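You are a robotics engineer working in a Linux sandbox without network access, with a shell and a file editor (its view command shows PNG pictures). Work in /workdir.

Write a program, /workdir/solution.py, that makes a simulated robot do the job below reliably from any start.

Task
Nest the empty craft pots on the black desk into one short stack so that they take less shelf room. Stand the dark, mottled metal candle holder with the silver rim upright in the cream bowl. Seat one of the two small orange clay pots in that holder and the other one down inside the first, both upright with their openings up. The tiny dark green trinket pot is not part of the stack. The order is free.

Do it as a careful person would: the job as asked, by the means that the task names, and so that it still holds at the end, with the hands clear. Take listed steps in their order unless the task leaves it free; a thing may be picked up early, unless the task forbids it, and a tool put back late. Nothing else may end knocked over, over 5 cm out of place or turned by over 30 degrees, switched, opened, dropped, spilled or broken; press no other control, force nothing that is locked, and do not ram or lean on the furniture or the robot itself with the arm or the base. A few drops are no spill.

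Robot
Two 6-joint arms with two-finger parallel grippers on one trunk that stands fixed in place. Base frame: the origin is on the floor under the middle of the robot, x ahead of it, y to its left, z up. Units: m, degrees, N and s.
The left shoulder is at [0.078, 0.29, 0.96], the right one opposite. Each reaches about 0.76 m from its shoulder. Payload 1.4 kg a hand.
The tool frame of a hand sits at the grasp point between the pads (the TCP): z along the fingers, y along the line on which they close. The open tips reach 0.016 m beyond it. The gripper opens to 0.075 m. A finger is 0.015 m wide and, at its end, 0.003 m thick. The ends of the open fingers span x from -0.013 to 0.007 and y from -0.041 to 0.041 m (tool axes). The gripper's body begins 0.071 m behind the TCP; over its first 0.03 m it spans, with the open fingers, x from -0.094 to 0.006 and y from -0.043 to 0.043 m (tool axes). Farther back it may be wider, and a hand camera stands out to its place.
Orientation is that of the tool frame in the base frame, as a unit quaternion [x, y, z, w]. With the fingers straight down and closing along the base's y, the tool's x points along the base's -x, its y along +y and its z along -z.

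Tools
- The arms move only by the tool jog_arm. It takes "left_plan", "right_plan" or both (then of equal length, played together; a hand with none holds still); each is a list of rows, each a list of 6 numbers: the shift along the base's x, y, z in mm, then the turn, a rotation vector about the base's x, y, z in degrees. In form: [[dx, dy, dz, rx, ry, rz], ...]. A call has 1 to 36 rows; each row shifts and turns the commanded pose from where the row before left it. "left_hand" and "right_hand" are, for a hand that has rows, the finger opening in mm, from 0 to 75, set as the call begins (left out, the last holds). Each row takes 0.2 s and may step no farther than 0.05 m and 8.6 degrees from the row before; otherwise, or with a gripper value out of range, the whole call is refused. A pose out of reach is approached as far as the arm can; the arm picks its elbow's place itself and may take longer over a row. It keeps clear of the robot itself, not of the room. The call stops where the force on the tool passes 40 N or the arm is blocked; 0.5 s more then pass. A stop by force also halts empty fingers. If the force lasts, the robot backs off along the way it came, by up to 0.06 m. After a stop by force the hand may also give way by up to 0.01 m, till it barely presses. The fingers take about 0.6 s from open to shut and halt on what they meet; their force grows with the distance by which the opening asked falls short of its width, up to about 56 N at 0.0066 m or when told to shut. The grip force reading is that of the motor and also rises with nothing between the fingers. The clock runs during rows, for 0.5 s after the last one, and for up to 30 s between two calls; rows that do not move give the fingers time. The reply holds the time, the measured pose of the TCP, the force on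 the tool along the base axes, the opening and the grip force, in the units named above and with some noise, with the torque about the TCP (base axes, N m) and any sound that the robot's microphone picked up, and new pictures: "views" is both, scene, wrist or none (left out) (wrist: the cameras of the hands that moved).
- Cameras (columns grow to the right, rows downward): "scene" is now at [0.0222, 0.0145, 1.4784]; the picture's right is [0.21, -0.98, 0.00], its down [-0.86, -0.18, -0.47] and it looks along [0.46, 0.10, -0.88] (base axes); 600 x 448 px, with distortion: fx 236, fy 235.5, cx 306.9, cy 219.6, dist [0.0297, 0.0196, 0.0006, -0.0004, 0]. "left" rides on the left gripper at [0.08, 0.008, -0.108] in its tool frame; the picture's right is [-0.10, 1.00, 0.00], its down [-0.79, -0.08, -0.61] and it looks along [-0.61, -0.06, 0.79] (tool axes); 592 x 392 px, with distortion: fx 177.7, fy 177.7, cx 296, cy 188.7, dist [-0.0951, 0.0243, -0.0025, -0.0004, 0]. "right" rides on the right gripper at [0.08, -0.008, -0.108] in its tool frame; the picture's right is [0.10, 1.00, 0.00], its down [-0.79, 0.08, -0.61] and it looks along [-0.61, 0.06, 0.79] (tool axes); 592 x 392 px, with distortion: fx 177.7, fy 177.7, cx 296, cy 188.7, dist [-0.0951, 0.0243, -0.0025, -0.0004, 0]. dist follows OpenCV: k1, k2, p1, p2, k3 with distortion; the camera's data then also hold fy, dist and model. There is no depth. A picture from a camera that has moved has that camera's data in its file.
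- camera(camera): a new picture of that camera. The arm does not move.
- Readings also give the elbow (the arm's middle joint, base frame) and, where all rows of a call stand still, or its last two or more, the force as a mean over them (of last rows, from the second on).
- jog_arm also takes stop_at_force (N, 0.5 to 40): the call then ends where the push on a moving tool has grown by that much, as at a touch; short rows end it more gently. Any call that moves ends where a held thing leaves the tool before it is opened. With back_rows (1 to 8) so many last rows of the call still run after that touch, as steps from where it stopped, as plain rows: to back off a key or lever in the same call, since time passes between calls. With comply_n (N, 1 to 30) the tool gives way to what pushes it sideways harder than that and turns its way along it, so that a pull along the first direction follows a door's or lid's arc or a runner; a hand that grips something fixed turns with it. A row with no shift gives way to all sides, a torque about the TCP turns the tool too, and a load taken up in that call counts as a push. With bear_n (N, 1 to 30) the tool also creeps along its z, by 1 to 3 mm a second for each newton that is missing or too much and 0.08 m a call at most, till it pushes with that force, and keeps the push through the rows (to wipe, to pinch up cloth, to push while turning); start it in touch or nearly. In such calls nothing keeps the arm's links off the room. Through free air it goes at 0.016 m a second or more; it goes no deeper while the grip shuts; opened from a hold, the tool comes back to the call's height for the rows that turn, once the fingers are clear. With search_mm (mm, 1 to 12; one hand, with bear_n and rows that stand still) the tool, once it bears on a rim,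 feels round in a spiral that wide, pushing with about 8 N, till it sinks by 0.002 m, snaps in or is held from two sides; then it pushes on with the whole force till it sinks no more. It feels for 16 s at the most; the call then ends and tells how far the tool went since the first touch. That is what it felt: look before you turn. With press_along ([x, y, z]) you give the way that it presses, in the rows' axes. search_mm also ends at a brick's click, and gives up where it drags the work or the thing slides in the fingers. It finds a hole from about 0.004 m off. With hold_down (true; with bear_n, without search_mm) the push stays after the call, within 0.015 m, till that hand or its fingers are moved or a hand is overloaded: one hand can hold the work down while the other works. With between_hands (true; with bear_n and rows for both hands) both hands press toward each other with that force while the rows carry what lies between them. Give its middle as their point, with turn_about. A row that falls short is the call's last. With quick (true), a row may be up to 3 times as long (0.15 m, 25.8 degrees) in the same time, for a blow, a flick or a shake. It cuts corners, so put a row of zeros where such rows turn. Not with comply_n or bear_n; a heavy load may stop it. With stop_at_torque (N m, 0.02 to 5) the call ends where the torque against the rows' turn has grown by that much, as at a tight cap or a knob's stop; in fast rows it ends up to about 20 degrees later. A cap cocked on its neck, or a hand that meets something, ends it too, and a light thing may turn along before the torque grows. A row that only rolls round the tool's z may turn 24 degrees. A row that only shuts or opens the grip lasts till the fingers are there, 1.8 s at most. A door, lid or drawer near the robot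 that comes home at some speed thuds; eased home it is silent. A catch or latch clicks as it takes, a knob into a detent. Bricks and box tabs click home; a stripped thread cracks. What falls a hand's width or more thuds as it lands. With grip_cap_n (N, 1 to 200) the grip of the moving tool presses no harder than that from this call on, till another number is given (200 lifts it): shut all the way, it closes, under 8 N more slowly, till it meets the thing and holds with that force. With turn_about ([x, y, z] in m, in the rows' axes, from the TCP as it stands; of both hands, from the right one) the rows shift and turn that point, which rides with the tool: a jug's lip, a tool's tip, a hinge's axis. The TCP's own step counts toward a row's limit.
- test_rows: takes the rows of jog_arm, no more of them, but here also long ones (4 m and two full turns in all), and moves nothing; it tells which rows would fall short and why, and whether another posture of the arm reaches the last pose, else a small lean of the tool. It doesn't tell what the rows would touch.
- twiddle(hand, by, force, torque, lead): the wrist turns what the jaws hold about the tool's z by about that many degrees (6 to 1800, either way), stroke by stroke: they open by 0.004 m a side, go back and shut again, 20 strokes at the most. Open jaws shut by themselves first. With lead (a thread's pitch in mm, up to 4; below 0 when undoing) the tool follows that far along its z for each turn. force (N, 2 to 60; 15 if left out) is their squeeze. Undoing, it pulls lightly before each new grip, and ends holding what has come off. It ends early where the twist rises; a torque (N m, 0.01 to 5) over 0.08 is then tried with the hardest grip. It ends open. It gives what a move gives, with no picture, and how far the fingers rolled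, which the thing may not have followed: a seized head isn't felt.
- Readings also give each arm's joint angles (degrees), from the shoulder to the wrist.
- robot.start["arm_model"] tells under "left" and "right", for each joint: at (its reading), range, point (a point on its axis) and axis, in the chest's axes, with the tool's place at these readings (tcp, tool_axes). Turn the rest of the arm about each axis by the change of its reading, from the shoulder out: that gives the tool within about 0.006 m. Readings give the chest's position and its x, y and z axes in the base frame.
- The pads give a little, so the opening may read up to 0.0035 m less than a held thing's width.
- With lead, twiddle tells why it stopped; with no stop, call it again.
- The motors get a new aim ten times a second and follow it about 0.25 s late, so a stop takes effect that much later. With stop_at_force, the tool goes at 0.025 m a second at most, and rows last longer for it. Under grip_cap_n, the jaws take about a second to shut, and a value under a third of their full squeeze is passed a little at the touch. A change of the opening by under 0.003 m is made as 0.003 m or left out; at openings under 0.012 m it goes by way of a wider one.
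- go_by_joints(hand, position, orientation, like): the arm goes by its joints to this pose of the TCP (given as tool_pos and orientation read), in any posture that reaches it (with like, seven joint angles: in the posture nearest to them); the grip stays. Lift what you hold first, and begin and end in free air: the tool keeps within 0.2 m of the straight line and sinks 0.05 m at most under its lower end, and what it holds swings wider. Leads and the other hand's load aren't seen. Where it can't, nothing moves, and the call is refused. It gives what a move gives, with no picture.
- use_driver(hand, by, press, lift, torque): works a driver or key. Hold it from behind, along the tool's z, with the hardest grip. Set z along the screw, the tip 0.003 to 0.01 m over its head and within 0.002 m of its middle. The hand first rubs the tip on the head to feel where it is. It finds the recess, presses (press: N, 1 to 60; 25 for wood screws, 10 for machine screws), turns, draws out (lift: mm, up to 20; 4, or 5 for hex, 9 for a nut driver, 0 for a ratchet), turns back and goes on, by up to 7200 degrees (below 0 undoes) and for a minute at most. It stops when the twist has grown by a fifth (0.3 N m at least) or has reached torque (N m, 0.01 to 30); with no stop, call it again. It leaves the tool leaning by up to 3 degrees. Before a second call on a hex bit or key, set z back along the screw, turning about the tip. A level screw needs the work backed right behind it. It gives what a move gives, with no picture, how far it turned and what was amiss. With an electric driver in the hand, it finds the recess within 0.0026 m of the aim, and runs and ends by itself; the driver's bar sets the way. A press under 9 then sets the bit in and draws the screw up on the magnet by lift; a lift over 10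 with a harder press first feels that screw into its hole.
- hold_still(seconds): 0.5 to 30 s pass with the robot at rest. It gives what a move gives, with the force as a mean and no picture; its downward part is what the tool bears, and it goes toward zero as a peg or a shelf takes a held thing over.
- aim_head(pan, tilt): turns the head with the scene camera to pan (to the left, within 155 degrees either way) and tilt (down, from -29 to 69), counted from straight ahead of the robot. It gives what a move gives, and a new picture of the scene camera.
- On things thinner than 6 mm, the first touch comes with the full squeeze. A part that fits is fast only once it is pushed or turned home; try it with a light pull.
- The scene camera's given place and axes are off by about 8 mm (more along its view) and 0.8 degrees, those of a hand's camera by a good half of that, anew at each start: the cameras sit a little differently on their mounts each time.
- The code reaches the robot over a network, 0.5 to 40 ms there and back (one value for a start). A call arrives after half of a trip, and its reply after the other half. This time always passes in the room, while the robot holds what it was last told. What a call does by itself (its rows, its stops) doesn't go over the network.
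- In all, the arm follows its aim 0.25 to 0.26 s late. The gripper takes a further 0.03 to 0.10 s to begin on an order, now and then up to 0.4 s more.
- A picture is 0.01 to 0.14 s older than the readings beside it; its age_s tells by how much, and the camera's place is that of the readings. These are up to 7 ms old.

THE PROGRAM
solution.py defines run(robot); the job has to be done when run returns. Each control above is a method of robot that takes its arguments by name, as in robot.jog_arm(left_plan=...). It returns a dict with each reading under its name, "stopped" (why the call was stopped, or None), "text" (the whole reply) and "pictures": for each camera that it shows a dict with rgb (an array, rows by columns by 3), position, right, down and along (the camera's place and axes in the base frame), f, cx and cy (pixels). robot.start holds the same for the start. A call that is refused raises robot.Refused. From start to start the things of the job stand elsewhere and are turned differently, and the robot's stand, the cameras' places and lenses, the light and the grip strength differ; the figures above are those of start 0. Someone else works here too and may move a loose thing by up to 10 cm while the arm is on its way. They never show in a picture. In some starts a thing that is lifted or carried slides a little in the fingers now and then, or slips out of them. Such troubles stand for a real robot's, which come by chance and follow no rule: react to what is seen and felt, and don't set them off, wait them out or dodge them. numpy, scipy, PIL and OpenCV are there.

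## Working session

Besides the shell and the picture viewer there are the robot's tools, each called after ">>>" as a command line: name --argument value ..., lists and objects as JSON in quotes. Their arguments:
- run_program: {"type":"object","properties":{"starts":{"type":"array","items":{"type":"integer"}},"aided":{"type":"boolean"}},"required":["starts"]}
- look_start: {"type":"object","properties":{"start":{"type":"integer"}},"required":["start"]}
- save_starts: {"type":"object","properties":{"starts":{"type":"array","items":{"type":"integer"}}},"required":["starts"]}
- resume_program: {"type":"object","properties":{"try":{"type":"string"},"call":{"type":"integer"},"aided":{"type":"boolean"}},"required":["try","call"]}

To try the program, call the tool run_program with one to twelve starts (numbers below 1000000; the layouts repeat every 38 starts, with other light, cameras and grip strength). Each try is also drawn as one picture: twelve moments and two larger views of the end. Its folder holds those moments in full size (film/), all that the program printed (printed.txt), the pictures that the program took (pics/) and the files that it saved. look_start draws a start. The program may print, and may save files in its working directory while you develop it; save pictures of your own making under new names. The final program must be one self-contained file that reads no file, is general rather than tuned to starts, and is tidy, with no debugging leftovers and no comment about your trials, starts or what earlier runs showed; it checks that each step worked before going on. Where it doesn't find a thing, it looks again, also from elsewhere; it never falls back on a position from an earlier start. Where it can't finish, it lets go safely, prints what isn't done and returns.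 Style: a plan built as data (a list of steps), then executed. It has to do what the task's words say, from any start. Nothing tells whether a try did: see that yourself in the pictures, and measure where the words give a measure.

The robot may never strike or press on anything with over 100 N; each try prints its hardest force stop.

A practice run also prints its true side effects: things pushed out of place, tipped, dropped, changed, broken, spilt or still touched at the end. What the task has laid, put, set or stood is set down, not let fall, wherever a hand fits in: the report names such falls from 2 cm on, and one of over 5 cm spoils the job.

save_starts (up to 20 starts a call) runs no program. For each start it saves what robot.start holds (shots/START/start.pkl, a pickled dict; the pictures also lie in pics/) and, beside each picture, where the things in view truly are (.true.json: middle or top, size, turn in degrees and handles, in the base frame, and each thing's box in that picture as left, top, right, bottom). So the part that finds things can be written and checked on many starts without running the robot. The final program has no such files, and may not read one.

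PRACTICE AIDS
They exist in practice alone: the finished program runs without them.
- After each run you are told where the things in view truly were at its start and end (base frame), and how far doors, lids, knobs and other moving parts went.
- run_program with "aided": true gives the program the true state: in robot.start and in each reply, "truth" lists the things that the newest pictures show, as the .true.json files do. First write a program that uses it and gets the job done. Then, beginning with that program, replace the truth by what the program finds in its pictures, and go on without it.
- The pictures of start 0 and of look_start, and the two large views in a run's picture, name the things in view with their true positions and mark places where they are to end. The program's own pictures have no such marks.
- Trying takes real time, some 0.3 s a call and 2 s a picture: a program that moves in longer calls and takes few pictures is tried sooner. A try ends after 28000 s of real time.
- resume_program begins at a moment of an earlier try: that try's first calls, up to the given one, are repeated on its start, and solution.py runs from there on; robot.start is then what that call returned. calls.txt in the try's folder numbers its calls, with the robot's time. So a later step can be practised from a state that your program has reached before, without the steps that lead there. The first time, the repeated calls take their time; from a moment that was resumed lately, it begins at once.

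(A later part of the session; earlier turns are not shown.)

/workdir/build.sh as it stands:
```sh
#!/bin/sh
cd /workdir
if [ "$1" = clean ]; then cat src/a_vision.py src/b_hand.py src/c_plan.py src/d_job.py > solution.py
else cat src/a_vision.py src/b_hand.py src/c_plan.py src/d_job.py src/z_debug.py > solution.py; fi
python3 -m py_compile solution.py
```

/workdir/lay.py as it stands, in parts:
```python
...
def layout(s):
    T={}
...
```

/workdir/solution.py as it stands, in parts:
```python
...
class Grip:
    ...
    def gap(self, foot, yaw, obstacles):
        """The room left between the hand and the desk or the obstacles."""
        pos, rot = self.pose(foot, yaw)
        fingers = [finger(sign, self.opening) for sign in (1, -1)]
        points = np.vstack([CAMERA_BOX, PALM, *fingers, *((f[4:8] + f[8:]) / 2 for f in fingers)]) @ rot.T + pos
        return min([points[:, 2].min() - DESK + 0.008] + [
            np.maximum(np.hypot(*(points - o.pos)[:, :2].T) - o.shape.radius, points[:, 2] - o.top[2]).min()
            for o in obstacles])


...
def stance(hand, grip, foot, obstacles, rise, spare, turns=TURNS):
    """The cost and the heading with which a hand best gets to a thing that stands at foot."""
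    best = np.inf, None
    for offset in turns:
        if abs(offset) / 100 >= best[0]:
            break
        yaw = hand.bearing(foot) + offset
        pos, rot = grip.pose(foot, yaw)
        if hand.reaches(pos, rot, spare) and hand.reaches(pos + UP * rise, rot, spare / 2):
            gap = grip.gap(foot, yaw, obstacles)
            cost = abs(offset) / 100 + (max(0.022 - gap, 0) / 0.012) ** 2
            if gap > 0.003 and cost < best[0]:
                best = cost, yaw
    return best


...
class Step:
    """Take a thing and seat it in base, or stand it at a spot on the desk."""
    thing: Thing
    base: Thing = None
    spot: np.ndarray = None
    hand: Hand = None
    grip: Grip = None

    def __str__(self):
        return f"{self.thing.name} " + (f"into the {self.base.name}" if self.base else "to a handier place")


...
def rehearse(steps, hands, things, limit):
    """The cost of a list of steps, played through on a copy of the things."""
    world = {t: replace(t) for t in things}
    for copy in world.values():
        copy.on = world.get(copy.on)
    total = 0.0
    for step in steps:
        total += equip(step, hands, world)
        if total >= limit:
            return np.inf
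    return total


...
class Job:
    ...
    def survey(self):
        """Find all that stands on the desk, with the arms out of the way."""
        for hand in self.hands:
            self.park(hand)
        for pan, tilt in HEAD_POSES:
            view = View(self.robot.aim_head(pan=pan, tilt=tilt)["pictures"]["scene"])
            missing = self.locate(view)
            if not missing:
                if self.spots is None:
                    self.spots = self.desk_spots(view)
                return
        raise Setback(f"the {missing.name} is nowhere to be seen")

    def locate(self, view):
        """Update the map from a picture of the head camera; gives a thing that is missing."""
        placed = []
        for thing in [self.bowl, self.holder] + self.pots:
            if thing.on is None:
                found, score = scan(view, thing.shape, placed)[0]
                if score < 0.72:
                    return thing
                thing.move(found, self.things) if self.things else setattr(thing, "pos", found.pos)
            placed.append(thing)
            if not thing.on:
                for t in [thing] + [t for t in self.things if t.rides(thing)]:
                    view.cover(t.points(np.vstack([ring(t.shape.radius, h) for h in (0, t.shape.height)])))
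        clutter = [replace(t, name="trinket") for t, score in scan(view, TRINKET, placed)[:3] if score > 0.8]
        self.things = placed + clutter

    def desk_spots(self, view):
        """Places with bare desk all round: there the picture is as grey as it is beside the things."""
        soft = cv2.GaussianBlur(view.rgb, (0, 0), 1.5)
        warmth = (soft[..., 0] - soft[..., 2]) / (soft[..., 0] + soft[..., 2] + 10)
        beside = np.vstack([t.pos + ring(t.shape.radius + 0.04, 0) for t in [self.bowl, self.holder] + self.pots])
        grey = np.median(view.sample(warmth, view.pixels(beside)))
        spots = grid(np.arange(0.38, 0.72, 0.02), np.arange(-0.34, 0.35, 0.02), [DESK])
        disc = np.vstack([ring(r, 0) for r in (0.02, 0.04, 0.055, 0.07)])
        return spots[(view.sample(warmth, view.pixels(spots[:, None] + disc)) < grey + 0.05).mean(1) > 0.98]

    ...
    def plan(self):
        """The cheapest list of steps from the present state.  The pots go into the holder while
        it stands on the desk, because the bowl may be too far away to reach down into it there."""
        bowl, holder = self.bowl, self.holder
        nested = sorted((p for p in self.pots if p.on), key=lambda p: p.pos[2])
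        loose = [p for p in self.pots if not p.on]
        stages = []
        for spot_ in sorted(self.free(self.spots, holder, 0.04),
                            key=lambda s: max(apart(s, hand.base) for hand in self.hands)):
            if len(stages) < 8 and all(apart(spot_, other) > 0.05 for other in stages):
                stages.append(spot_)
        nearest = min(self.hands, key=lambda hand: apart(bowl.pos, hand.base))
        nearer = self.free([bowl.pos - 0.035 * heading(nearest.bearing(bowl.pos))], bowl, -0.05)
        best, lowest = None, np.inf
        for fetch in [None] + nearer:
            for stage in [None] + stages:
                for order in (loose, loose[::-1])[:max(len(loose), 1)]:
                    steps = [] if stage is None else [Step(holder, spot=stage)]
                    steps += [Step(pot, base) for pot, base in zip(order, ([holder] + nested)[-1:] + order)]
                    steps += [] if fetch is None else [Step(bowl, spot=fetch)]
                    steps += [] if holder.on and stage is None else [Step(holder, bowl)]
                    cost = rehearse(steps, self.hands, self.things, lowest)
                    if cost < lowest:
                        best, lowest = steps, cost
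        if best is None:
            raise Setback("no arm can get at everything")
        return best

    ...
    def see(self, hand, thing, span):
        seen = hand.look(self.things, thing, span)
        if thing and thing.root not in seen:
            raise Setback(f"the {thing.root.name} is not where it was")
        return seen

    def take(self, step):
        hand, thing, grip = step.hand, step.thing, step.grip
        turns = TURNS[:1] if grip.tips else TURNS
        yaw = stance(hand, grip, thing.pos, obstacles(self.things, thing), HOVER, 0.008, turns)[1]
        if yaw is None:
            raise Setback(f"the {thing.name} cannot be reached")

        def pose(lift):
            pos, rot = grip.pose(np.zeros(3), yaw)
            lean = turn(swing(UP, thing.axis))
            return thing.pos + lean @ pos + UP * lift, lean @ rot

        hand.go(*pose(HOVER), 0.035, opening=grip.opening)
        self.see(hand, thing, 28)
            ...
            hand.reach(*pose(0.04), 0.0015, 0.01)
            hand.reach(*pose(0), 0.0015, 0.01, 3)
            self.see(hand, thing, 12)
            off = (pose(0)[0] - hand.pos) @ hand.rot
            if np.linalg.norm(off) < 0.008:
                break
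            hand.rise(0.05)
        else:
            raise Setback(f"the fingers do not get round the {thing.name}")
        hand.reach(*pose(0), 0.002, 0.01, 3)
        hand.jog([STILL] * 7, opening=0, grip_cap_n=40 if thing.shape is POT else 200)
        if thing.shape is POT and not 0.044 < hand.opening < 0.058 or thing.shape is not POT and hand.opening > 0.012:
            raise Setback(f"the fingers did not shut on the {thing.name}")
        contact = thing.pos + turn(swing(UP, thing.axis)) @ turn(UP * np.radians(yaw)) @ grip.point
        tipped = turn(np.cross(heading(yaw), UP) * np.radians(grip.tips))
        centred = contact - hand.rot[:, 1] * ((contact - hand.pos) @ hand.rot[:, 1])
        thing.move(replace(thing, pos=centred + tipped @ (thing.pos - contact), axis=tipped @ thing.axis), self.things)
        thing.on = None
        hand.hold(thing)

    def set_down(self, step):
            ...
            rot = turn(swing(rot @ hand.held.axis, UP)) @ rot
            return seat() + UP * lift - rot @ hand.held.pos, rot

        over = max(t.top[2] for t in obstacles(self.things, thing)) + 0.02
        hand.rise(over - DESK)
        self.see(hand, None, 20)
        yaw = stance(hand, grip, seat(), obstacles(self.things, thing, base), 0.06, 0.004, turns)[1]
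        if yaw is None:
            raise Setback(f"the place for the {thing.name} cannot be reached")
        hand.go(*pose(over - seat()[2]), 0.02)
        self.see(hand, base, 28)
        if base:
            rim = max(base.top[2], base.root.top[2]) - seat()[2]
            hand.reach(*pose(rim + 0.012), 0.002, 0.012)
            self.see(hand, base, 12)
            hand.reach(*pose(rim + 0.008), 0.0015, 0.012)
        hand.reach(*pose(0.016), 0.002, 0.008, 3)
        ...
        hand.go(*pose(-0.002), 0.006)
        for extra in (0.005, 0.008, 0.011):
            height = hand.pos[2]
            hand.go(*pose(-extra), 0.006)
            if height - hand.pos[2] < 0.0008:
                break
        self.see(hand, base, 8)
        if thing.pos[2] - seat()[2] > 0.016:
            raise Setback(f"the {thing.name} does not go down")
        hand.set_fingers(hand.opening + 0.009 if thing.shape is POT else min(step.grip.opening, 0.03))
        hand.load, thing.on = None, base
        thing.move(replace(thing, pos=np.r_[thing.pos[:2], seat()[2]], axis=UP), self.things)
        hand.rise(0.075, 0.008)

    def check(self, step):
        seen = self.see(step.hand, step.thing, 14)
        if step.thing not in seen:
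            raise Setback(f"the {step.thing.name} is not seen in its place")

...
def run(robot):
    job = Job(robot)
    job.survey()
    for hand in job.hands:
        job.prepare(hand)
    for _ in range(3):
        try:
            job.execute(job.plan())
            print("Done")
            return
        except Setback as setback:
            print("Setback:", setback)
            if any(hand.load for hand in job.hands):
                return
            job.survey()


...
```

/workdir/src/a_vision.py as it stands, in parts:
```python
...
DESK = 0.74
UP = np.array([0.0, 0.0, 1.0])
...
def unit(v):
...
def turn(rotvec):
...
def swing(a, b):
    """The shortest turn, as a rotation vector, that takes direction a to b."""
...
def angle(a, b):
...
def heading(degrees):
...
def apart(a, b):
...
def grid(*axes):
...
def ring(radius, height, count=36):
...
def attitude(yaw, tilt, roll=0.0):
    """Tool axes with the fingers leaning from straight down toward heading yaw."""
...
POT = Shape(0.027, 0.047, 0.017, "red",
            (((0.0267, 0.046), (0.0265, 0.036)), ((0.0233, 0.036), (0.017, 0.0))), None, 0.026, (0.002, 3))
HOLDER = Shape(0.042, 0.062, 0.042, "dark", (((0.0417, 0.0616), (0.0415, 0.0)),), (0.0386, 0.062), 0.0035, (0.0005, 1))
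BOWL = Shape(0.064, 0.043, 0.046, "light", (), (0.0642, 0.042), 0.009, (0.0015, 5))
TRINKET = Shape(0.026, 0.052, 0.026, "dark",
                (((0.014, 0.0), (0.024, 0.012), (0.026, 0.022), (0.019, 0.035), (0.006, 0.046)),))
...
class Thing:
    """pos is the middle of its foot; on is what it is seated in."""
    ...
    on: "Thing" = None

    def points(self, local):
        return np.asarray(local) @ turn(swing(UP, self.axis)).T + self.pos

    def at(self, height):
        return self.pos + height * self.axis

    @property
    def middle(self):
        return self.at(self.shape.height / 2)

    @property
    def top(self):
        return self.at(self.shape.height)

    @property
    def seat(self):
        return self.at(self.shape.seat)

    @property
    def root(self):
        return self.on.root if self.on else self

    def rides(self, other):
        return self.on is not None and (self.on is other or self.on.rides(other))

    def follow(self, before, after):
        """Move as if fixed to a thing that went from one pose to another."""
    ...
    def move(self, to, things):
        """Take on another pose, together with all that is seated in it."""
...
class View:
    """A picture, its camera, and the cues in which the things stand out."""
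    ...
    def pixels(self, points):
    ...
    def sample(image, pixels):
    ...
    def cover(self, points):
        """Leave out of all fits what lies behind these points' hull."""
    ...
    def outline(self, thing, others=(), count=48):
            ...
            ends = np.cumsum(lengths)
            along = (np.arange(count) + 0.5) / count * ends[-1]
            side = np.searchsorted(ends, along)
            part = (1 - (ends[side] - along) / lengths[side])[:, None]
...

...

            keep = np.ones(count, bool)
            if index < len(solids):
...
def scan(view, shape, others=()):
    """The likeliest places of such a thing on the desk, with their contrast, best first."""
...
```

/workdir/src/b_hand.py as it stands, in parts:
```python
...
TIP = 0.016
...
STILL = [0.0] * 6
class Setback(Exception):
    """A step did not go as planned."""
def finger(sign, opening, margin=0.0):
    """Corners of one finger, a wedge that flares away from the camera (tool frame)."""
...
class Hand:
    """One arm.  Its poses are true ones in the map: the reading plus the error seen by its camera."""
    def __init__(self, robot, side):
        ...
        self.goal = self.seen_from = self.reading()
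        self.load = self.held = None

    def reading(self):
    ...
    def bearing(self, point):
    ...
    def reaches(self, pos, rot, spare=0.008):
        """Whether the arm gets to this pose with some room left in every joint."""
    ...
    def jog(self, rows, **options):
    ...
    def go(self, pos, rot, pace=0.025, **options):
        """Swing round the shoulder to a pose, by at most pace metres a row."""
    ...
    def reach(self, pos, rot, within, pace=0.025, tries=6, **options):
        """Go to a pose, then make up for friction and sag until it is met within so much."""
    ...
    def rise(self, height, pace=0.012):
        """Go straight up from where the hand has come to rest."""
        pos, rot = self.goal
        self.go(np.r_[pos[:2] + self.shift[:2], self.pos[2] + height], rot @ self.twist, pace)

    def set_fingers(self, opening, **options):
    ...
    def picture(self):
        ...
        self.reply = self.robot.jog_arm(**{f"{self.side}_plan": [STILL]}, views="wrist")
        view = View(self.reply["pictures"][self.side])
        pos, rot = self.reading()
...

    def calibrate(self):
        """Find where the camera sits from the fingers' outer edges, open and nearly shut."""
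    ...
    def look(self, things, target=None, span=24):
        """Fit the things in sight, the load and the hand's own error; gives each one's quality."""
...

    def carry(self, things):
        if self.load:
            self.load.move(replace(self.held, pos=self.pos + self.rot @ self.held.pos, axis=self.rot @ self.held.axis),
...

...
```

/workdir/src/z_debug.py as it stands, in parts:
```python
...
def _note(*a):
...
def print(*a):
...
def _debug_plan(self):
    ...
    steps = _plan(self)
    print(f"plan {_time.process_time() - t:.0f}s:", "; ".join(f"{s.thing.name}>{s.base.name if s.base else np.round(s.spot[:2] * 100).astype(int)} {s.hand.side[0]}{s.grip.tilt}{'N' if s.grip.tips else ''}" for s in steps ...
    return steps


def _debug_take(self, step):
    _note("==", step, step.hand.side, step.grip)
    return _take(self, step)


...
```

```bash
cd /workdir && cp -r src old/src_v2 && python3 - <<'EOF'
import re
p='src/a_vision.py'; s=open(p).read()
s=s.replace('''            along = (np.arange(count) + 0.5) / count * ends[-1]
''','''            number = count if not shape.mouth else count * 2 // 3 if index < len(solids) else count * 3 // 2
            along = (np.arange(number) + 0.5) / number * ends[-1]
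''').replace("keep = np.ones(count, bool)","keep = np.ones(number, bool)")
open(p,'w').write(s)

p='src/b_hand.py'; s=open(p).read()
s=s.replace('''        pos, rot = self.goal
        self.go(np.r_[pos[:2] + self.shift[:2], self.pos[2] + height], rot @ self.twist, pace)
''','''        pos, rot = self.goal
        self.reach(np.r_[pos[:2] + self.shift[:2], self.pos[2] + height], rot @ self.twist, 0.008, pace, 3)
''')
s=s.replace('''        self.load = self.held = None
''','''        self.load = self.held = self.planned = None
''')
open(p,'w').write(s)
EOF
cat > src/c_plan.py <<'EOF'


# --------------------------------------------------------------------- plan

CAMERA_BOX = grid([0.072, 0.106], [-0.026, 0.026], [-0.137, -0.103])
PALM = grid([0.006, -0.094], [-0.043, 0, 0.043], [-0.071, -0.10])
TURNS = (0, 15, -15, 30, -30, 50, -50, 75, -75)
HOVER = 0.09


@dataclass(frozen=True)
class Grip:
    """The hand's pose on an upright thing that has its foot at the origin, and the fingers' opening."""
    pos: np.ndarray
    rot: np.ndarray
    opening: float

    @classmethod
    def at(cls, point, depth, opening, tilt, roll=0.0):
        """The fingers lean forward by tilt and have this point between them, depth behind their tips."""
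        rot = attitude(0, tilt, roll)
        return cls(point - rot @ [-0.001, 0, TIP - depth], rot, opening)

    def pose(self, foot, yaw):
        about = turn(UP * np.radians(yaw))
        return foot + about @ self.pos, about @ self.rot

    def leaned(self, degrees, shape):
        """The same grip with the thing tipped toward the robot on the edge of its foot."""
        tip = turn([0, -np.radians(degrees), 0])
        return replace(self, pos=tip @ self.pos + UP * shape.foot * np.sin(np.radians(degrees)), rot=tip @ self.rot)

    def gap(self, foot, yaw, obstacles):
        """The room left between the hand and the desk or the obstacles."""
        pos, rot = self.pose(foot, yaw)
        fingers = [finger(sign, self.opening) for sign in (1, -1)]
        points = np.vstack([CAMERA_BOX, PALM, *fingers, *((f[4:8] + f[8:]) / 2 for f in fingers)]) @ rot.T + pos
        return min([points[:, 2].min() - DESK + 0.008] + [
            np.maximum(np.hypot(*(points - o.pos)[:, :2].T) - o.shape.radius, points[:, 2] - o.top[2]).min()
            for o in obstacles])


@dataclass(frozen=True)
class Way:
    """A way to move a thing: how the fingers get round it and how they then hold it.
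    Where these differ, the thing tips as the fingers shut, and the hand sinks with it."""
    cost: float
    take: Grip
    hold: Grip
    sink: float = 0.0
    lean: float = 0.0

    @property
    def turns(self):
        return TURNS if self.take is self.hold else TURNS[:1]


def ways(thing, base, laden):
    """The ways to move a thing into base (None: onto the desk)."""
    shape = thing.shape
    for tilt in range(12, 63, 5):
        if shape is POT and base and base.shape is HOLDER:
            grips, easy = [Grip.at((0, side * 0.023, 0.042), 0.008, 0.02, tilt) for side in (1, -1) if tilt < 35], 28
        elif shape is POT:
            grips, easy = [Grip.at((0, 0, 0.041), 0.012, 0.075, tilt)], 50
        else:
            grips, easy = [Grip.at((0, side * 0.039, 0.052), 0.011, 0.014 if laden else 0.022, tilt)
                           for side in (1, -1) if shape is HOLDER], 55
        yield from (Way((tilt / easy) ** 4, grip, grip) for grip in grips)
    if base is None and not laden and shape is not POT:
        wall, height, opening, lean = (0, 0.047, 0.06, 0) if shape is HOLDER else (22, 0.038, 0.04, 8)
        for tilt, roll in grid(range(32, 58, 5), (90, -90)):
            slope = np.radians(tilt - wall)
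            clear = TIP * np.sin(slope) - opening / 2 * np.cos(slope) + 0.01
            take = Grip.at((0.002 - shape.radius - max(clear, 0), 0, height), TIP, opening, tilt, roll)
            hold = Grip.at((0.003 - shape.radius, 0, shape.height), 0.018, 0.02, wall, roll)
            yield Way(1.5 + (tilt / 55) ** 4, take, hold, height - hold.leaned(tilt - wall, shape).pos[2], lean)


def stance(hand, grip, foot, obstacles, rise, spare, turns=TURNS):
    """The cost and the heading with which a hand best gets to a thing that stands at foot."""
    best = np.inf, None
    for offset in turns:
        if abs(offset) / 100 >= best[0]:
            break
        yaw = hand.bearing(foot) + offset
        pos, rot = grip.pose(foot, yaw)
        if hand.reaches(pos, rot, spare) and hand.reaches(pos + UP * rise, rot, spare / 2):
            gap = grip.gap(foot, yaw, obstacles)
            cost = abs(offset) / 100 + (max(0.022 - gap, 0) / 0.012) ** 2
            if gap > 0.003 and cost < best[0]:
                best = cost, yaw
    return best


@dataclass
class Step:
    """Take a thing and seat it in base, or stand it at a spot on the desk."""
    thing: Thing
    base: Thing = None
    spot: np.ndarray = None
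    hand: Hand = None
    way: Way = None

    def __str__(self):
        return f"{self.thing.name} " + (f"into the {self.base.name}" if self.base else "to a handier place")


def obstacles(things, *besides):
    roots = [t.root for t in besides if t]
    return [t for t in things if t.root not in roots]


def equip(step, hands, world):
    """Choose a step's hand and way.  world maps each thing to its state at that time, and is moved on."""
    things, thing, base = list(world.values()), world[step.thing], world.get(step.base)
    goal = base.seat if base else step.spot
    lowest = np.inf
    for way in ways(thing, base, any(t.on is thing for t in things)):
        for hand in hands:
            total = 1 + way.cost
            if total < lowest:
                total += stance(hand, way.take, thing.pos, obstacles(things, thing), HOVER, 0.012, way.turns)[0]
            if total < lowest:
                grip = way.hold.leaned(way.lean, thing.shape)
                total += stance(hand, grip, goal, obstacles(things, thing, base), 0.06, 0.012, way.turns)[0]
            if total < lowest:
                lowest, step.hand, step.way = total, hand, way
    thing.move(replace(thing, pos=goal, axis=UP), things)
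    thing.on = base
    return lowest


def rehearse(steps, hands, things, limit):
    """The cost of a list of steps, played through on a copy of the things."""
    world = {t: replace(t) for t in things}
    for copy in world.values():
        copy.on = world.get(copy.on)
    total = 0.0
    for step in steps:
        total += equip(step, hands, world)
        if total >= limit:
            return np.inf
    return total
EOF
cat > src/d_job.py <<'EOF'


# ---------------------------------------------------------------------- job

HEAD_POSES = ((0, 52), (20, 45), (-20, 45), (0, 64))
FINGER_CHECKS = ((0.36, 0.27, -30, 42), (0.36, 0.27, -35, 8), (0.36, 0.33, 5, 55), (0.3, 0.42, 25, 20))
ROUNDS = 10


class Job:
    def __init__(self, robot):
        self.robot = robot
        self.hands = [Hand(robot, side) for side in ("left", "right")]
        self.bowl, self.holder = Thing("bowl", BOWL, None), Thing("holder", HOLDER, None)
        self.pots = [Thing("pot", POT, None), Thing("pot", POT, None)]
        self.things, self.spots = [], None

    # -- mapping

    def park(self, hand):
        if hand.pos[2] < 0.88:
            hand.rise(0.89 - hand.pos[2])
        hand.go(np.array([0.27, 0.47 * hand.sign, 1.02]), attitude(25 * hand.sign, 25), 0.035)

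    def prepare(self, hand):
        """Learn where the hand's camera sits, against a background that shows the fingers well."""
        results = []
        for x, y, yaw, tilt in FINGER_CHECKS:
            hand.go(np.array([x, y * hand.sign, 1.0]), attitude(yaw * hand.sign, tilt), 0.035)
            results.append((hand.calibrate(), hand.mount))
            if results[-1][0] > 0.5:
                break
        hand.mount = max(results, key=lambda result: result[0])[1]
        self.park(hand)

    def survey(self):
        """Find all that stands on the desk, with the arms out of the way."""
        for pan, tilt in HEAD_POSES:
            view = View(self.robot.aim_head(pan=pan, tilt=tilt)["pictures"]["scene"])
            missing = self.locate(view)
            if not missing:
                if self.spots is None:
                    self.spots = self.desk_spots(view)
                return
        raise Setback(f"the {missing.name} is nowhere to be seen")

    def locate(self, view):
        """Update the map from a picture of the head camera; gives a thing that is missing."""
        placed = []
        for thing in [self.bowl, self.holder] + self.pots:
            if thing.on is None:
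                found, score = scan(view, thing.shape, placed)[0]
                if score < 0.72:
                    return thing
                thing.move(found, self.things) if self.things else setattr(thing, "pos", found.pos)
            placed.append(thing)
            if thing is self.holder:
                for t in placed + [pot for pot in self.pots if pot.on]:
                    view.cover(t.points(np.vstack([ring(t.shape.radius, h) for h in (0, t.shape.height)])))
        clutter = [replace(t, name="trinket") for t, score in scan(view, TRINKET, placed)[:3] if score > 0.8]
        self.things = placed + clutter

    def desk_spots(self, view):
        """Places with bare desk all round: there the picture is as grey as it is beside the things."""
        soft = cv2.GaussianBlur(view.rgb, (0, 0), 1.5)
        warmth = (soft[..., 0] - soft[..., 2]) / (soft[..., 0] + soft[..., 2] + 10)
        beside = np.vstack([t.pos + ring(t.shape.radius + 0.04, 0) for t in [self.bowl, self.holder] + self.pots])
        grey = np.median(view.sample(warmth, view.pixels(beside)))
        spots = grid(np.arange(0.38, 0.72, 0.02), np.arange(-0.34, 0.35, 0.02), [DESK])
        disc = np.vstack([ring(r, 0) for r in (0.02, 0.04, 0.055, 0.07)])
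        return spots[(view.sample(warmth, view.pixels(spots[:, None] + disc)) < grey + 0.05).mean(1) > 0.98]

    def free(self, spots, thing, room):
        others = obstacles(self.things, thing)
        return [s for s in spots if all(apart(s, o.pos) > thing.shape.radius + o.shape.radius + room for o in others)]

    # -- planning

    def plan(self):
        """The cheapest list of steps from the present state.  The pots go into the holder while
        it stands on the desk, because the bowl may be too far away to reach down into it there."""
        bowl, holder = self.bowl, self.holder
        nested = sorted((p for p in self.pots if p.on), key=lambda p: p.pos[2])
        loose = [p for p in self.pots if not p.on]
        stages = []
        for spot_ in sorted(self.free(self.spots, holder, 0.04),
                            key=lambda s: max(apart(s, hand.base) for hand in self.hands)):
            if len(stages) < 8 and all(apart(spot_, other) > 0.05 for other in stages):
                stages.append(spot_)
        nearest = min(self.hands, key=lambda hand: apart(bowl.pos, hand.base))
        nearer = self.free([bowl.pos - 0.03 * heading(nearest.bearing(bowl.pos))], bowl, -0.05)
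        best, lowest = None, np.inf
        for fetch in [None] + nearer:
            for stage in [None] + stages:
                for order in (loose, loose[::-1])[:max(len(loose), 1)]:
                    steps = [] if stage is None else [Step(holder, spot=stage)]
                    steps += [Step(pot, base) for pot, base in zip(order, ([holder] + nested)[-1:] + order)]
                    steps += [] if fetch is None else [Step(bowl, spot=fetch)]
                    steps += [] if holder.on and stage is None else [Step(holder, bowl)]
                    cost = rehearse(steps, self.hands, self.things, lowest)
                    if cost < lowest:
                        best, lowest = steps, cost
        if best is None:
            raise Setback("no arm can get at everything")
        return best

    # -- doing

    def see(self, hand, thing, span):
        """Look at a thing, and more widely if it is not found at once."""
        for width in (span, span + 16):
            seen = hand.look(self.things, thing, width)
            if not thing or thing.root in seen:
                return seen
        raise Setback(f"the {thing.root.name} is not where it was")

    def take(self, step):
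        hand, thing, way = step.hand, step.thing, step.way
        yaw = stance(hand, way.take, thing.pos, obstacles(self.things, thing), HOVER, 0.006, way.turns)[1]
        if yaw is None:
            raise Setback(f"the {thing.name} cannot be reached")

        def pose(lift):
            pos, rot = way.take.pose(np.zeros(3), yaw)
            lean = turn(swing(UP, thing.axis))
            return thing.pos + lean @ pos + UP * lift, lean @ rot

        def off():
            return (pose(0)[0] - hand.pos) @ hand.rot

        hand.go(*pose(HOVER), 0.035, opening=way.take.opening)
        self.see(hand, thing, 36)
        for _ in range(3):
            hand.reach(*pose(0.045), 0.002, 0.015)
            self.see(hand, thing, 14)
            hand.reach(*pose(0.025), 0.0015, 0.01)
            hand.reach(*pose(0), 0.0015, 0.01, 2)
            self.see(hand, thing, 12)
            if np.linalg.norm(off()) < 0.008:
                break
            hand.rise(0.05)
        else:
            raise Setback(f"the fingers do not get round the {thing.name}")
        hand.reach(*pose(0), 0.002, 0.01, 3)
        slack = off() * [1, 0, 1]
        if way.sink:
            hand.set_fingers(0.4 * way.take.opening)
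            hand.go(*pose(-way.sink), 0.006, opening=0.012)
        hand.jog([STILL] * 7, opening=0, grip_cap_n=40 if thing.shape is POT else 200)
        hand.planned = way.hold
        if not hand.holds:
            raise Setback(f"the fingers did not shut on the {thing.name}")
        thing.on, hand.load = None, thing
        hand.held = replace(thing, pos=slack - way.hold.pos @ way.hold.rot, axis=UP @ way.hold.rot)
        hand.carry(self.things)

    def approach(self, hand, goal, base):
        """The heading and the least lean with which the load can be stood at goal."""
        around = obstacles(self.things, hand.load, base)
        for lean in (0, 3, 6, 9, 12):
            cost, yaw = stance(hand, hand.grip.leaned(lean, hand.load.shape), goal, around, 0.06, 0.006)
            if yaw is not None:
                return cost + lean, yaw, lean
        return np.inf, None, None

    def set_down(self, step):
        hand, thing, base = step.hand, step.thing, step.base

        def seat():
            return base.seat if base else step.spot

        def pose(lift):
            pos, rot = hand.grip.leaned(lean, thing.shape).pose(seat() + UP * lift, yaw)
            room_for_finger = 0.003 * unit((seat() - pos) * [1, 1, 0]) * (thing.shape is POT and hand.opening < 0.02)
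            return pos + room_for_finger, rot

        over = max(t.top[2] for t in obstacles(self.things, thing)) + 0.02
        hand.rise(max(over - thing.pos[2], 0.01))
        self.see(hand, None, 20)
        _, yaw, lean = self.approach(hand, seat(), base)
        if yaw is None:
            raise Setback(f"the place for the {thing.name} cannot be reached")
        hand.go(*pose(over - seat()[2]), 0.02)
        self.see(hand, base, 28)
        if base:
            rim = max(base.top[2], base.root.top[2]) - seat()[2]
            hand.reach(*pose(rim + 0.012), 0.002, 0.012)
            self.see(hand, base, 12)
            hand.reach(*pose(rim + 0.006), 0.0015, 0.012)
        hand.reach(*pose(0.016), 0.002, 0.008, 3)
        self.see(hand, base, 8)
        hand.go(*pose(-0.002), 0.006)
        for extra in (0.005, 0.008, 0.011):
            height = hand.pos[2]
            hand.go(*pose(-extra), 0.006)
            if height - hand.pos[2] < 0.0008:
                break
        hand.go(*pose(0), 0.006)
        self.see(hand, base, 8)
        if thing.pos[2] - seat()[2] > 0.014:
            raise Setback(f"the {thing.name} does not go down")
        hand.set_fingers(hand.opening + 0.01)
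        hand.load, thing.on = None, base
        thing.move(replace(thing, pos=np.r_[thing.pos[:2], seat()[2]], axis=UP), self.things)
        hand.rise(0.075, 0.008)

    def check(self, step):
        seen = self.see(step.hand, step.thing, 14)
        if step.thing not in seen:
            raise Setback(f"the {step.thing.name} is not seen in its place")

    def execute(self, steps):
        for step, following in zip(steps, steps[1:] + [None]):
            self.take(step)
            self.set_down(step)
            self.check(step)
            if not following or following.hand is not step.hand:
                self.park(step.hand)

    def put_away(self, hand):
        """Stand the load on the desk, as far as may be from all else, which may have been moved."""
        others = obstacles(self.things, hand.load)

        def cost(spot_):
            room = min(apart(spot_, o.pos) - o.shape.radius - hand.load.shape.radius for o in others)
            return self.approach(hand, spot_, None)[0] + apart(spot_, hand.load.pos) + 30 * max(0.12 - room, 0)

        self.set_down(Step(hand.load, spot=min(self.free(self.spots, hand.load, 0.02), key=cost), hand=hand))

    def recover(self):
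        """Get both hands empty and out of the way."""
        for hand in self.hands:
            if hand.load and hand.holds:
                self.put_away(hand)
            hand.load = None
            if hand.opening < 0.012:
                hand.set_fingers(0.014)
            self.park(hand)


def run(robot):
    job = Job(robot)
    for hand in job.hands:
        job.prepare(hand)
    for _ in range(4):
        try:
            job.recover()
            job.survey()
            steps = job.plan()
            if not steps:
                print("Done")
                return
            job.execute(steps)
        except Setback as setback:
            print("Setback:", setback)
EOF
python3 - <<'EOF'
p='/workdir/src/b_hand.py'; s=open(p).read()
s=s.replace('''    def carry(self, things):
''','''    @property
    def holds(self):
        """Whether the shut fingers stand as far apart as the planned grip has them."""
        return 0.04 < self.opening < 0.06 if self.planned.opening > 0.06 else 0.001 < self.opening < 0.014

    @property
    def grip(self):
        """The planned grip as it has turned out."""
        rot = turn(swing(self.planned.rot @ self.held.axis, UP)) @ self.planned.rot
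        return replace(self.planned, pos=-rot @ self.held.pos, rot=rot)

    def carry(self, things):
''')
open(p,'w').write(s)
p='/workdir/src/z_debug.py'; s=open(p).read()
s=s.replace('''{s.hand.side[0]}{s.grip.tilt}{'N' if s.grip.tips else ''}"''','''{s.hand.side[0]}{angle(s.way.take.rot[:, 2], -UP):.0f}{'N' if s.way.sink else ''}"''')
s=s.replace("_note(\"==\", step, step.hand.side, step.grip)","_note(\"==\", step, step.hand.side, np.round(step.way.take.pos * 1000))")
open(p,'w').write(s)
p='/workdir/tplan.py'; s=open(p).read()
s=s.replace('''{s.hand.side[0]}{s.grip.tilt}{'N' if s.grip.tips else ''}"''','''{s.hand.side[0]}{angle(s.way.take.rot[:, 2], -UP):.0f}{'N' if s.way.sink else ''}"''')
open(p,'w').write(s)
EOF
./build.sh && python3 tplan.py
```

```text
0 251 1s holder>[42  6] r47; pot>holder l12; pot>pot r22; holder>bowl l12
1 249 1s holder>[42  4] r27; pot>holder l12; pot>pot r22; holder>bowl l27
2 315 1s pot>holder r12; pot>pot l47; holder>bowl r47
3 306 1s holder>[40  6] r57N; pot>holder r27; pot>pot l32; holder>bowl l52
4 297 1s holder>[38  0] r52; pot>holder l12; pot>pot l27; holder>bowl l57
5 290 1s holder>[38 10] r42; pot>holder l12; pot>pot l12; holder>bowl r42
6 506 1s pot>holder r12; pot>pot r32; holder>bowl r37
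7 228 1s holder>[ 52 -22] r12; pot>holder r12; pot>pot l57; holder>bowl r47
8 434 1s pot>holder r17; pot>pot l37; holder>bowl l62
9 187 1s pot>holder l22; pot>pot l27; holder>bowl l27
10 299 1s holder>[38  0] r57N; pot>holder l27; pot>pot l42; holder>bowl l57
11 226 1s holder>[42 12] l47N; pot>holder l12; pot>pot r22; holder>bowl l12
12 no arm can get at everything 319
13 312 1s holder>[38 10] r57; pot>holder l12; pot>pot l12; holder>bowl l22
14 252 1s pot>holder r27; pot>pot l52; holder>bowl l57
15 242 1s holder>[38  6] l47; pot>holder l12; pot>pot l17; holder>bowl l37
16 369 1s pot>holder r17; pot>pot l37; holder>bowl r37
17 315 1s holder>[38 -4] r22; pot>holder l12; pot>pot l12; holder>bowl l27
18 311 1s holder>[38  2] r47N; pot>holder l22; pot>pot r32; holder>bowl l42
19 341 1s holder>[38  0] r57N; pot>holder l22; pot>pot r27; holder>bowl l52
20 445 1s pot>holder r12; pot>pot l47; holder>bowl r42
21 431 1s holder>[38 -6] r27; pot>holder l12; pot>pot r12; holder>bowl l42
22 408 1s holder>[ 42 -10] r17; pot>holder r12; pot>pot l22; holder>bowl l22
23 294 1s holder>[38  0] r12; pot>holder r12; pot>pot l27; holder>bowl r42
24 266 1s holder>[38 10] r37; pot>holder l12; pot>pot r27; holder>bowl l42
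25 403 1s holder>[38  8] r37; pot>holder l12; pot>pot r12; holder>bowl l37
26 401 1s holder>[38  0] r17; pot>holder l12; pot>pot r22; holder>bowl l27
27 292 1s holder>[38 -6] r12; pot>holder l12; pot>pot r12; holder>bowl l12
28 404 1s pot>holder r17; pot>pot r37; holder>bowl l52
29 317 1s holder>[38  0] r32; pot>holder l12; pot>pot r22; holder>bowl l52
30 345 0s pot>holder r12; pot>pot l47; holder>bowl r22
31 410 1s holder>[38  0] r37; pot>holder l12; pot>pot l22; holder>bowl l57
32 475 1s holder>[38  0] r12; pot>holder l12; pot>pot l17; holder>bowl l52
33 318 1s pot>holder r12; pot>pot r47; bowl>[72  6] l42N; holder>bowl l57
34 488 1s pot>holder r12; pot>pot l47; holder>bowl r47
35 178 1s holder>[56 28] l52N; pot>holder l17; pot>pot l27; holder>bowl l57
36 461 1s pot>holder r12; pot>pot r37; holder>bowl r52
37 270 1s holder>[44  0] r27; pot>holder r12; pot>pot l22; holder>bowl l57
```

```bash
cd /workdir && cat > t10.py <<'EOF'
import pickle,sys,time,numpy as np
exec(''.join(open(f'src/{f}.py').read() for f in ('a_vision','b_hand','c_plan','d_job')))
from lay import layout
class R: pass
for s in map(int,sys.argv[1:]):
    r=R();r.start=pickle.load(open(f'shots/{s}/start.pkl','rb'))
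    j=Job(r);L=layout(s)
    f=lambda p:np.r_[p[:2],DESK]
    j.bowl.pos=f(L['bowl']);j.holder.pos=f(L['holder'])
    for p,q in zip(j.pots,L['pots']):p.pos=f(q)
    j.things=[j.bowl,j.holder]+j.pots+[Thing('trinket',TRINKET,f(t)) for t in L['trinket']]
    print(s,[(t.name,t.pos[:2]) for t in j.things])
    h=j.hands[1]
    for w in ways(j.holder,None,False):
        if w.sink:
            yaw=h.bearing(j.holder.pos)
            print(round(angle(w.take.rot[:,2],-UP)),round(w.sink*1000),[(h.reaches(*w.take.pose(j.holder.pos,yaw),sp)) for sp in (0.012,0.006,0)],round(1000*w.take.gap(j.holder.pos,yaw,obstacles(j.things,j.holder))))
    for p in j.pots:
        for h in j.hands:
            print(h.side,[ (round(angle(w.take.rot[:,2],-UP)),round(stance(h,w.take,p.pos,obstacles(j.things,p),HOVER,0.012)[0],1)) for w in list(ways(p,j.holder,False))[::2]])
EOF
python3 t10.py 12 3
```

```text
12 [('bowl', array([0.706, 0.075])), ('holder', array([ 0.803, -0.159])), ('pot', array([ 0.598, -0.011])), ('pot', array([ 0.66 , -0.126])), ('trinket', array([0.613, 0.207]))]
32 -5 [False, False, False] 24
32 -5 [False, False, False] 7
37 -3 [False, False, False] 22
37 -3 [False, False, False] 7
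42 0 [False, False, False] 21
42 0 [False, False, False] 7
47 4 [False, False, False] 20
47 4 [False, False, False] 2
52 8 [False, np.True_, np.True_] 19
52 8 [False, np.True_, np.True_] 1
57 12 [np.True_, np.True_, np.True_] 19
57 12 [np.True_, np.True_, np.True_] 1
left [(12, inf), (17, inf), (22, inf), (27, inf), (32, inf)]
right [(12, inf), (17, inf), (22, inf), (27, inf), (32, inf)]
left [(12, inf), (17, inf), (22, inf), (27, inf), (32, inf)]
right [(12, inf), (17, inf), (22, inf), (27, inf), (32, inf)]
3 [('bowl', array([ 0.684, -0.001])), ('holder', array([ 0.82 , -0.186])), ('pot', array([ 0.605, -0.156])), ('pot', array([0.637, 0.136]))]
32 -5 [False, False, False] 24
32 -5 [False, False, False] 24
37 -3 [False, False, False] 22
37 -3 [False, False, False] 22
42 0 [False, False, False] 21
42 0 [False, False, False] 21
47 4 [False, False, False] 20
47 4 [False, False, False] 20
52 8 [False, False, False] 19
52 8 [False, False, False] 19
57 12 [np.True_, np.True_, np.True_] 19
57 12 [np.True_, np.True_, np.True_] 19
left [(12, inf), (17, inf), (22, inf), (27, inf), (32, inf)]
right [(12, inf), (17, inf), (22, inf), (27, 0.0), (32, 0.0)]
left [(12, inf), (17, inf), (22, inf), (27, inf), (32, 0.0)]
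right [(12, inf), (17, inf), (22, inf), (27, inf), (32, inf)]
```

```bash
cd /workdir && sed -i 's/if tilt < 35\], 28/if tilt < 40], 28/; s/grid(range(32, 58, 5), (90, -90))/grid(range(32, 63, 5), (90, -90))/' src/c_plan.py && ./build.sh && python3 tplan.py 12 3 10 19
```

```text
12 319 2s holder>[40  2] r57N; pot>holder l37; pot>pot r37; holder>bowl l52
3 306 1s holder>[40  6] r57N; pot>holder r27; pot>pot l32; holder>bowl l52
10 299 1s holder>[38  0] r57N; pot>holder l27; pot>pot l42; holder>bowl l57
19 341 1s holder>[38  0] r57N; pot>holder l22; pot>pot r27; holder>bowl l52
```

>>> run_program --starts '[30,6,11,33]' --aided true

```text
start 30: the program ran to its end; ended at 429 s after 295 calls; force stops 0; side effects: none; picture: runs/009_start30/film.png
truly, at the start (base frame, m): votive holder middle [0.412, -0.245, 0.771], turned 125.0 degrees; sorting bowl middle [0.525, -0.026, 0.762], turned -90.0 degrees; small clay pot middle [0.367, 0.015, 0.763], turned 9.0 degrees; small clay pot middle [0.667, 0.111, 0.763], turned 12.0 degrees
truly, at the end (base frame, m): votive holder middle [0.525, -0.026, 0.78], turned 142.0 degrees; sorting bowl middle [0.525, -0.026, 0.762], turned -90.0 degrees; small clay pot middle [0.526, -0.03, 0.776], turned -14.0 degrees; small clay pot middle [0.526, -0.031, 0.802], turned -22.0 degrees
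plan 1s: pot>holder r12; pot>pot l47; holder>bowl r22
Setback: the pot does not go down
plan 0s: holder>[ 38 -10] r12; pot>pot l17; holder>bowl r22
Setback: the pot does not go down
plan 0s: pot>pot l17; holder>bowl r22
plan 0s: 
Done

start 6: the program ran to its end; ended at 229 s after 167 calls; force stops 0; side effects: none; picture: runs/009_start6/film.png
truly, at the start (base frame, m): votive holder middle [0.571, -0.207, 0.771], turned -89.0 degrees; sorting bowl middle [0.52, 0.109, 0.762], turned -127.0 degrees; small clay pot middle [0.326, 0.07, 0.763], turned 114.0 degrees; small clay pot middle [0.377, 0.194, 0.763], turned 169.0 degrees
truly, at the end (base frame, m): votive holder middle [0.52, 0.109, 0.78], turned -54.0 degrees; sorting bowl middle [0.52, 0.109, 0.762], turned -127.0 degrees; small clay pot middle [0.527, 0.113, 0.776], turned 112.0 degrees; small clay pot middle [0.528, 0.112, 0.802], turned 159.0 degrees
plan 1s: pot>holder r17; pot>pot r32; holder>bowl r37
Setback: the bowl is nowhere to be seen
Setback: the bowl is nowhere to be seen
Setback: the bowl is nowhere to be seen

start 11: the program ran to its end; ended at 174 s after 116 calls; force stops 0; side effects: none; picture: runs/009_start11/film.png
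truly, at the start (base frame, m): votive holder middle [0.724, -0.008, 0.771], turned 158.0 degrees; sorting bowl middle [0.551, 0.194, 0.762], turned 127.0 degrees; small clay pot middle [0.54, -0.017, 0.763], turned 15.0 degrees; small clay pot middle [0.401, 0.344, 0.763], turned 114.0 degrees; trinket pot lid middle [0.474, 0.488, 0.781], turned -45.0 degrees
truly, at the end (base frame, m): votive holder middle [0.456, 0.075, 0.771], turned 176.0 degrees; sorting bowl middle [0.551, 0.194, 0.762], turned 127.0 degrees; small clay pot middle [0.54, -0.017, 0.763], turned 15.0 degrees; small clay pot middle [0.377, 0.248, 0.763], turned 107.0 degrees; trinket pot lid middle [0.474, 0.488, 0.781], turned -45.0 degrees; trinket pot middle [0.474, 0.488, 0.757], turned -45.0 degrees
plan 1s: holder>[46  8] l47N; pot>holder l12; pot>pot l27; holder>bowl l12
Setback: the pot does not go down
Setback: no arm can get at everything
Setback: no arm can get at everything
Setback: no arm can get at everything

start 33: the program ran to its end; ended at 353 s after 245 calls; force stops 0; side effects: none; picture: runs/009_start33/film.png
truly, at the start (base frame, m): votive holder middle [0.525, -0.183, 0.771], turned -71.0 degrees; sorting bowl middle [0.75, 0.047, 0.762], turned 115.0 degrees; small clay pot middle [0.453, -0.009, 0.763], turned -152.0 degrees; small clay pot middle [0.485, 0.197, 0.763], turned 105.0 degrees
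truly, at the end (base frame, m): votive holder middle [0.729, 0.074, 0.78], turned -36.0 degrees; sorting bowl middle [0.727, 0.07, 0.762], turned 100.0 degrees; small clay pot middle [0.735, 0.068, 0.776], turned -125.0 degrees; small clay pot middle [0.733, 0.065, 0.802], turned 112.0 degrees
plan 2s: pot>holder r12; pot>pot r47; bowl>[72  5] l42N; holder>bowl l57
Setback: the holder is not where it was
plan 0s: holder>bowl l57
Setback: the holder is not where it was
plan 0s: holder>bowl l57
Setback: the bowl is nowhere to be seen
```

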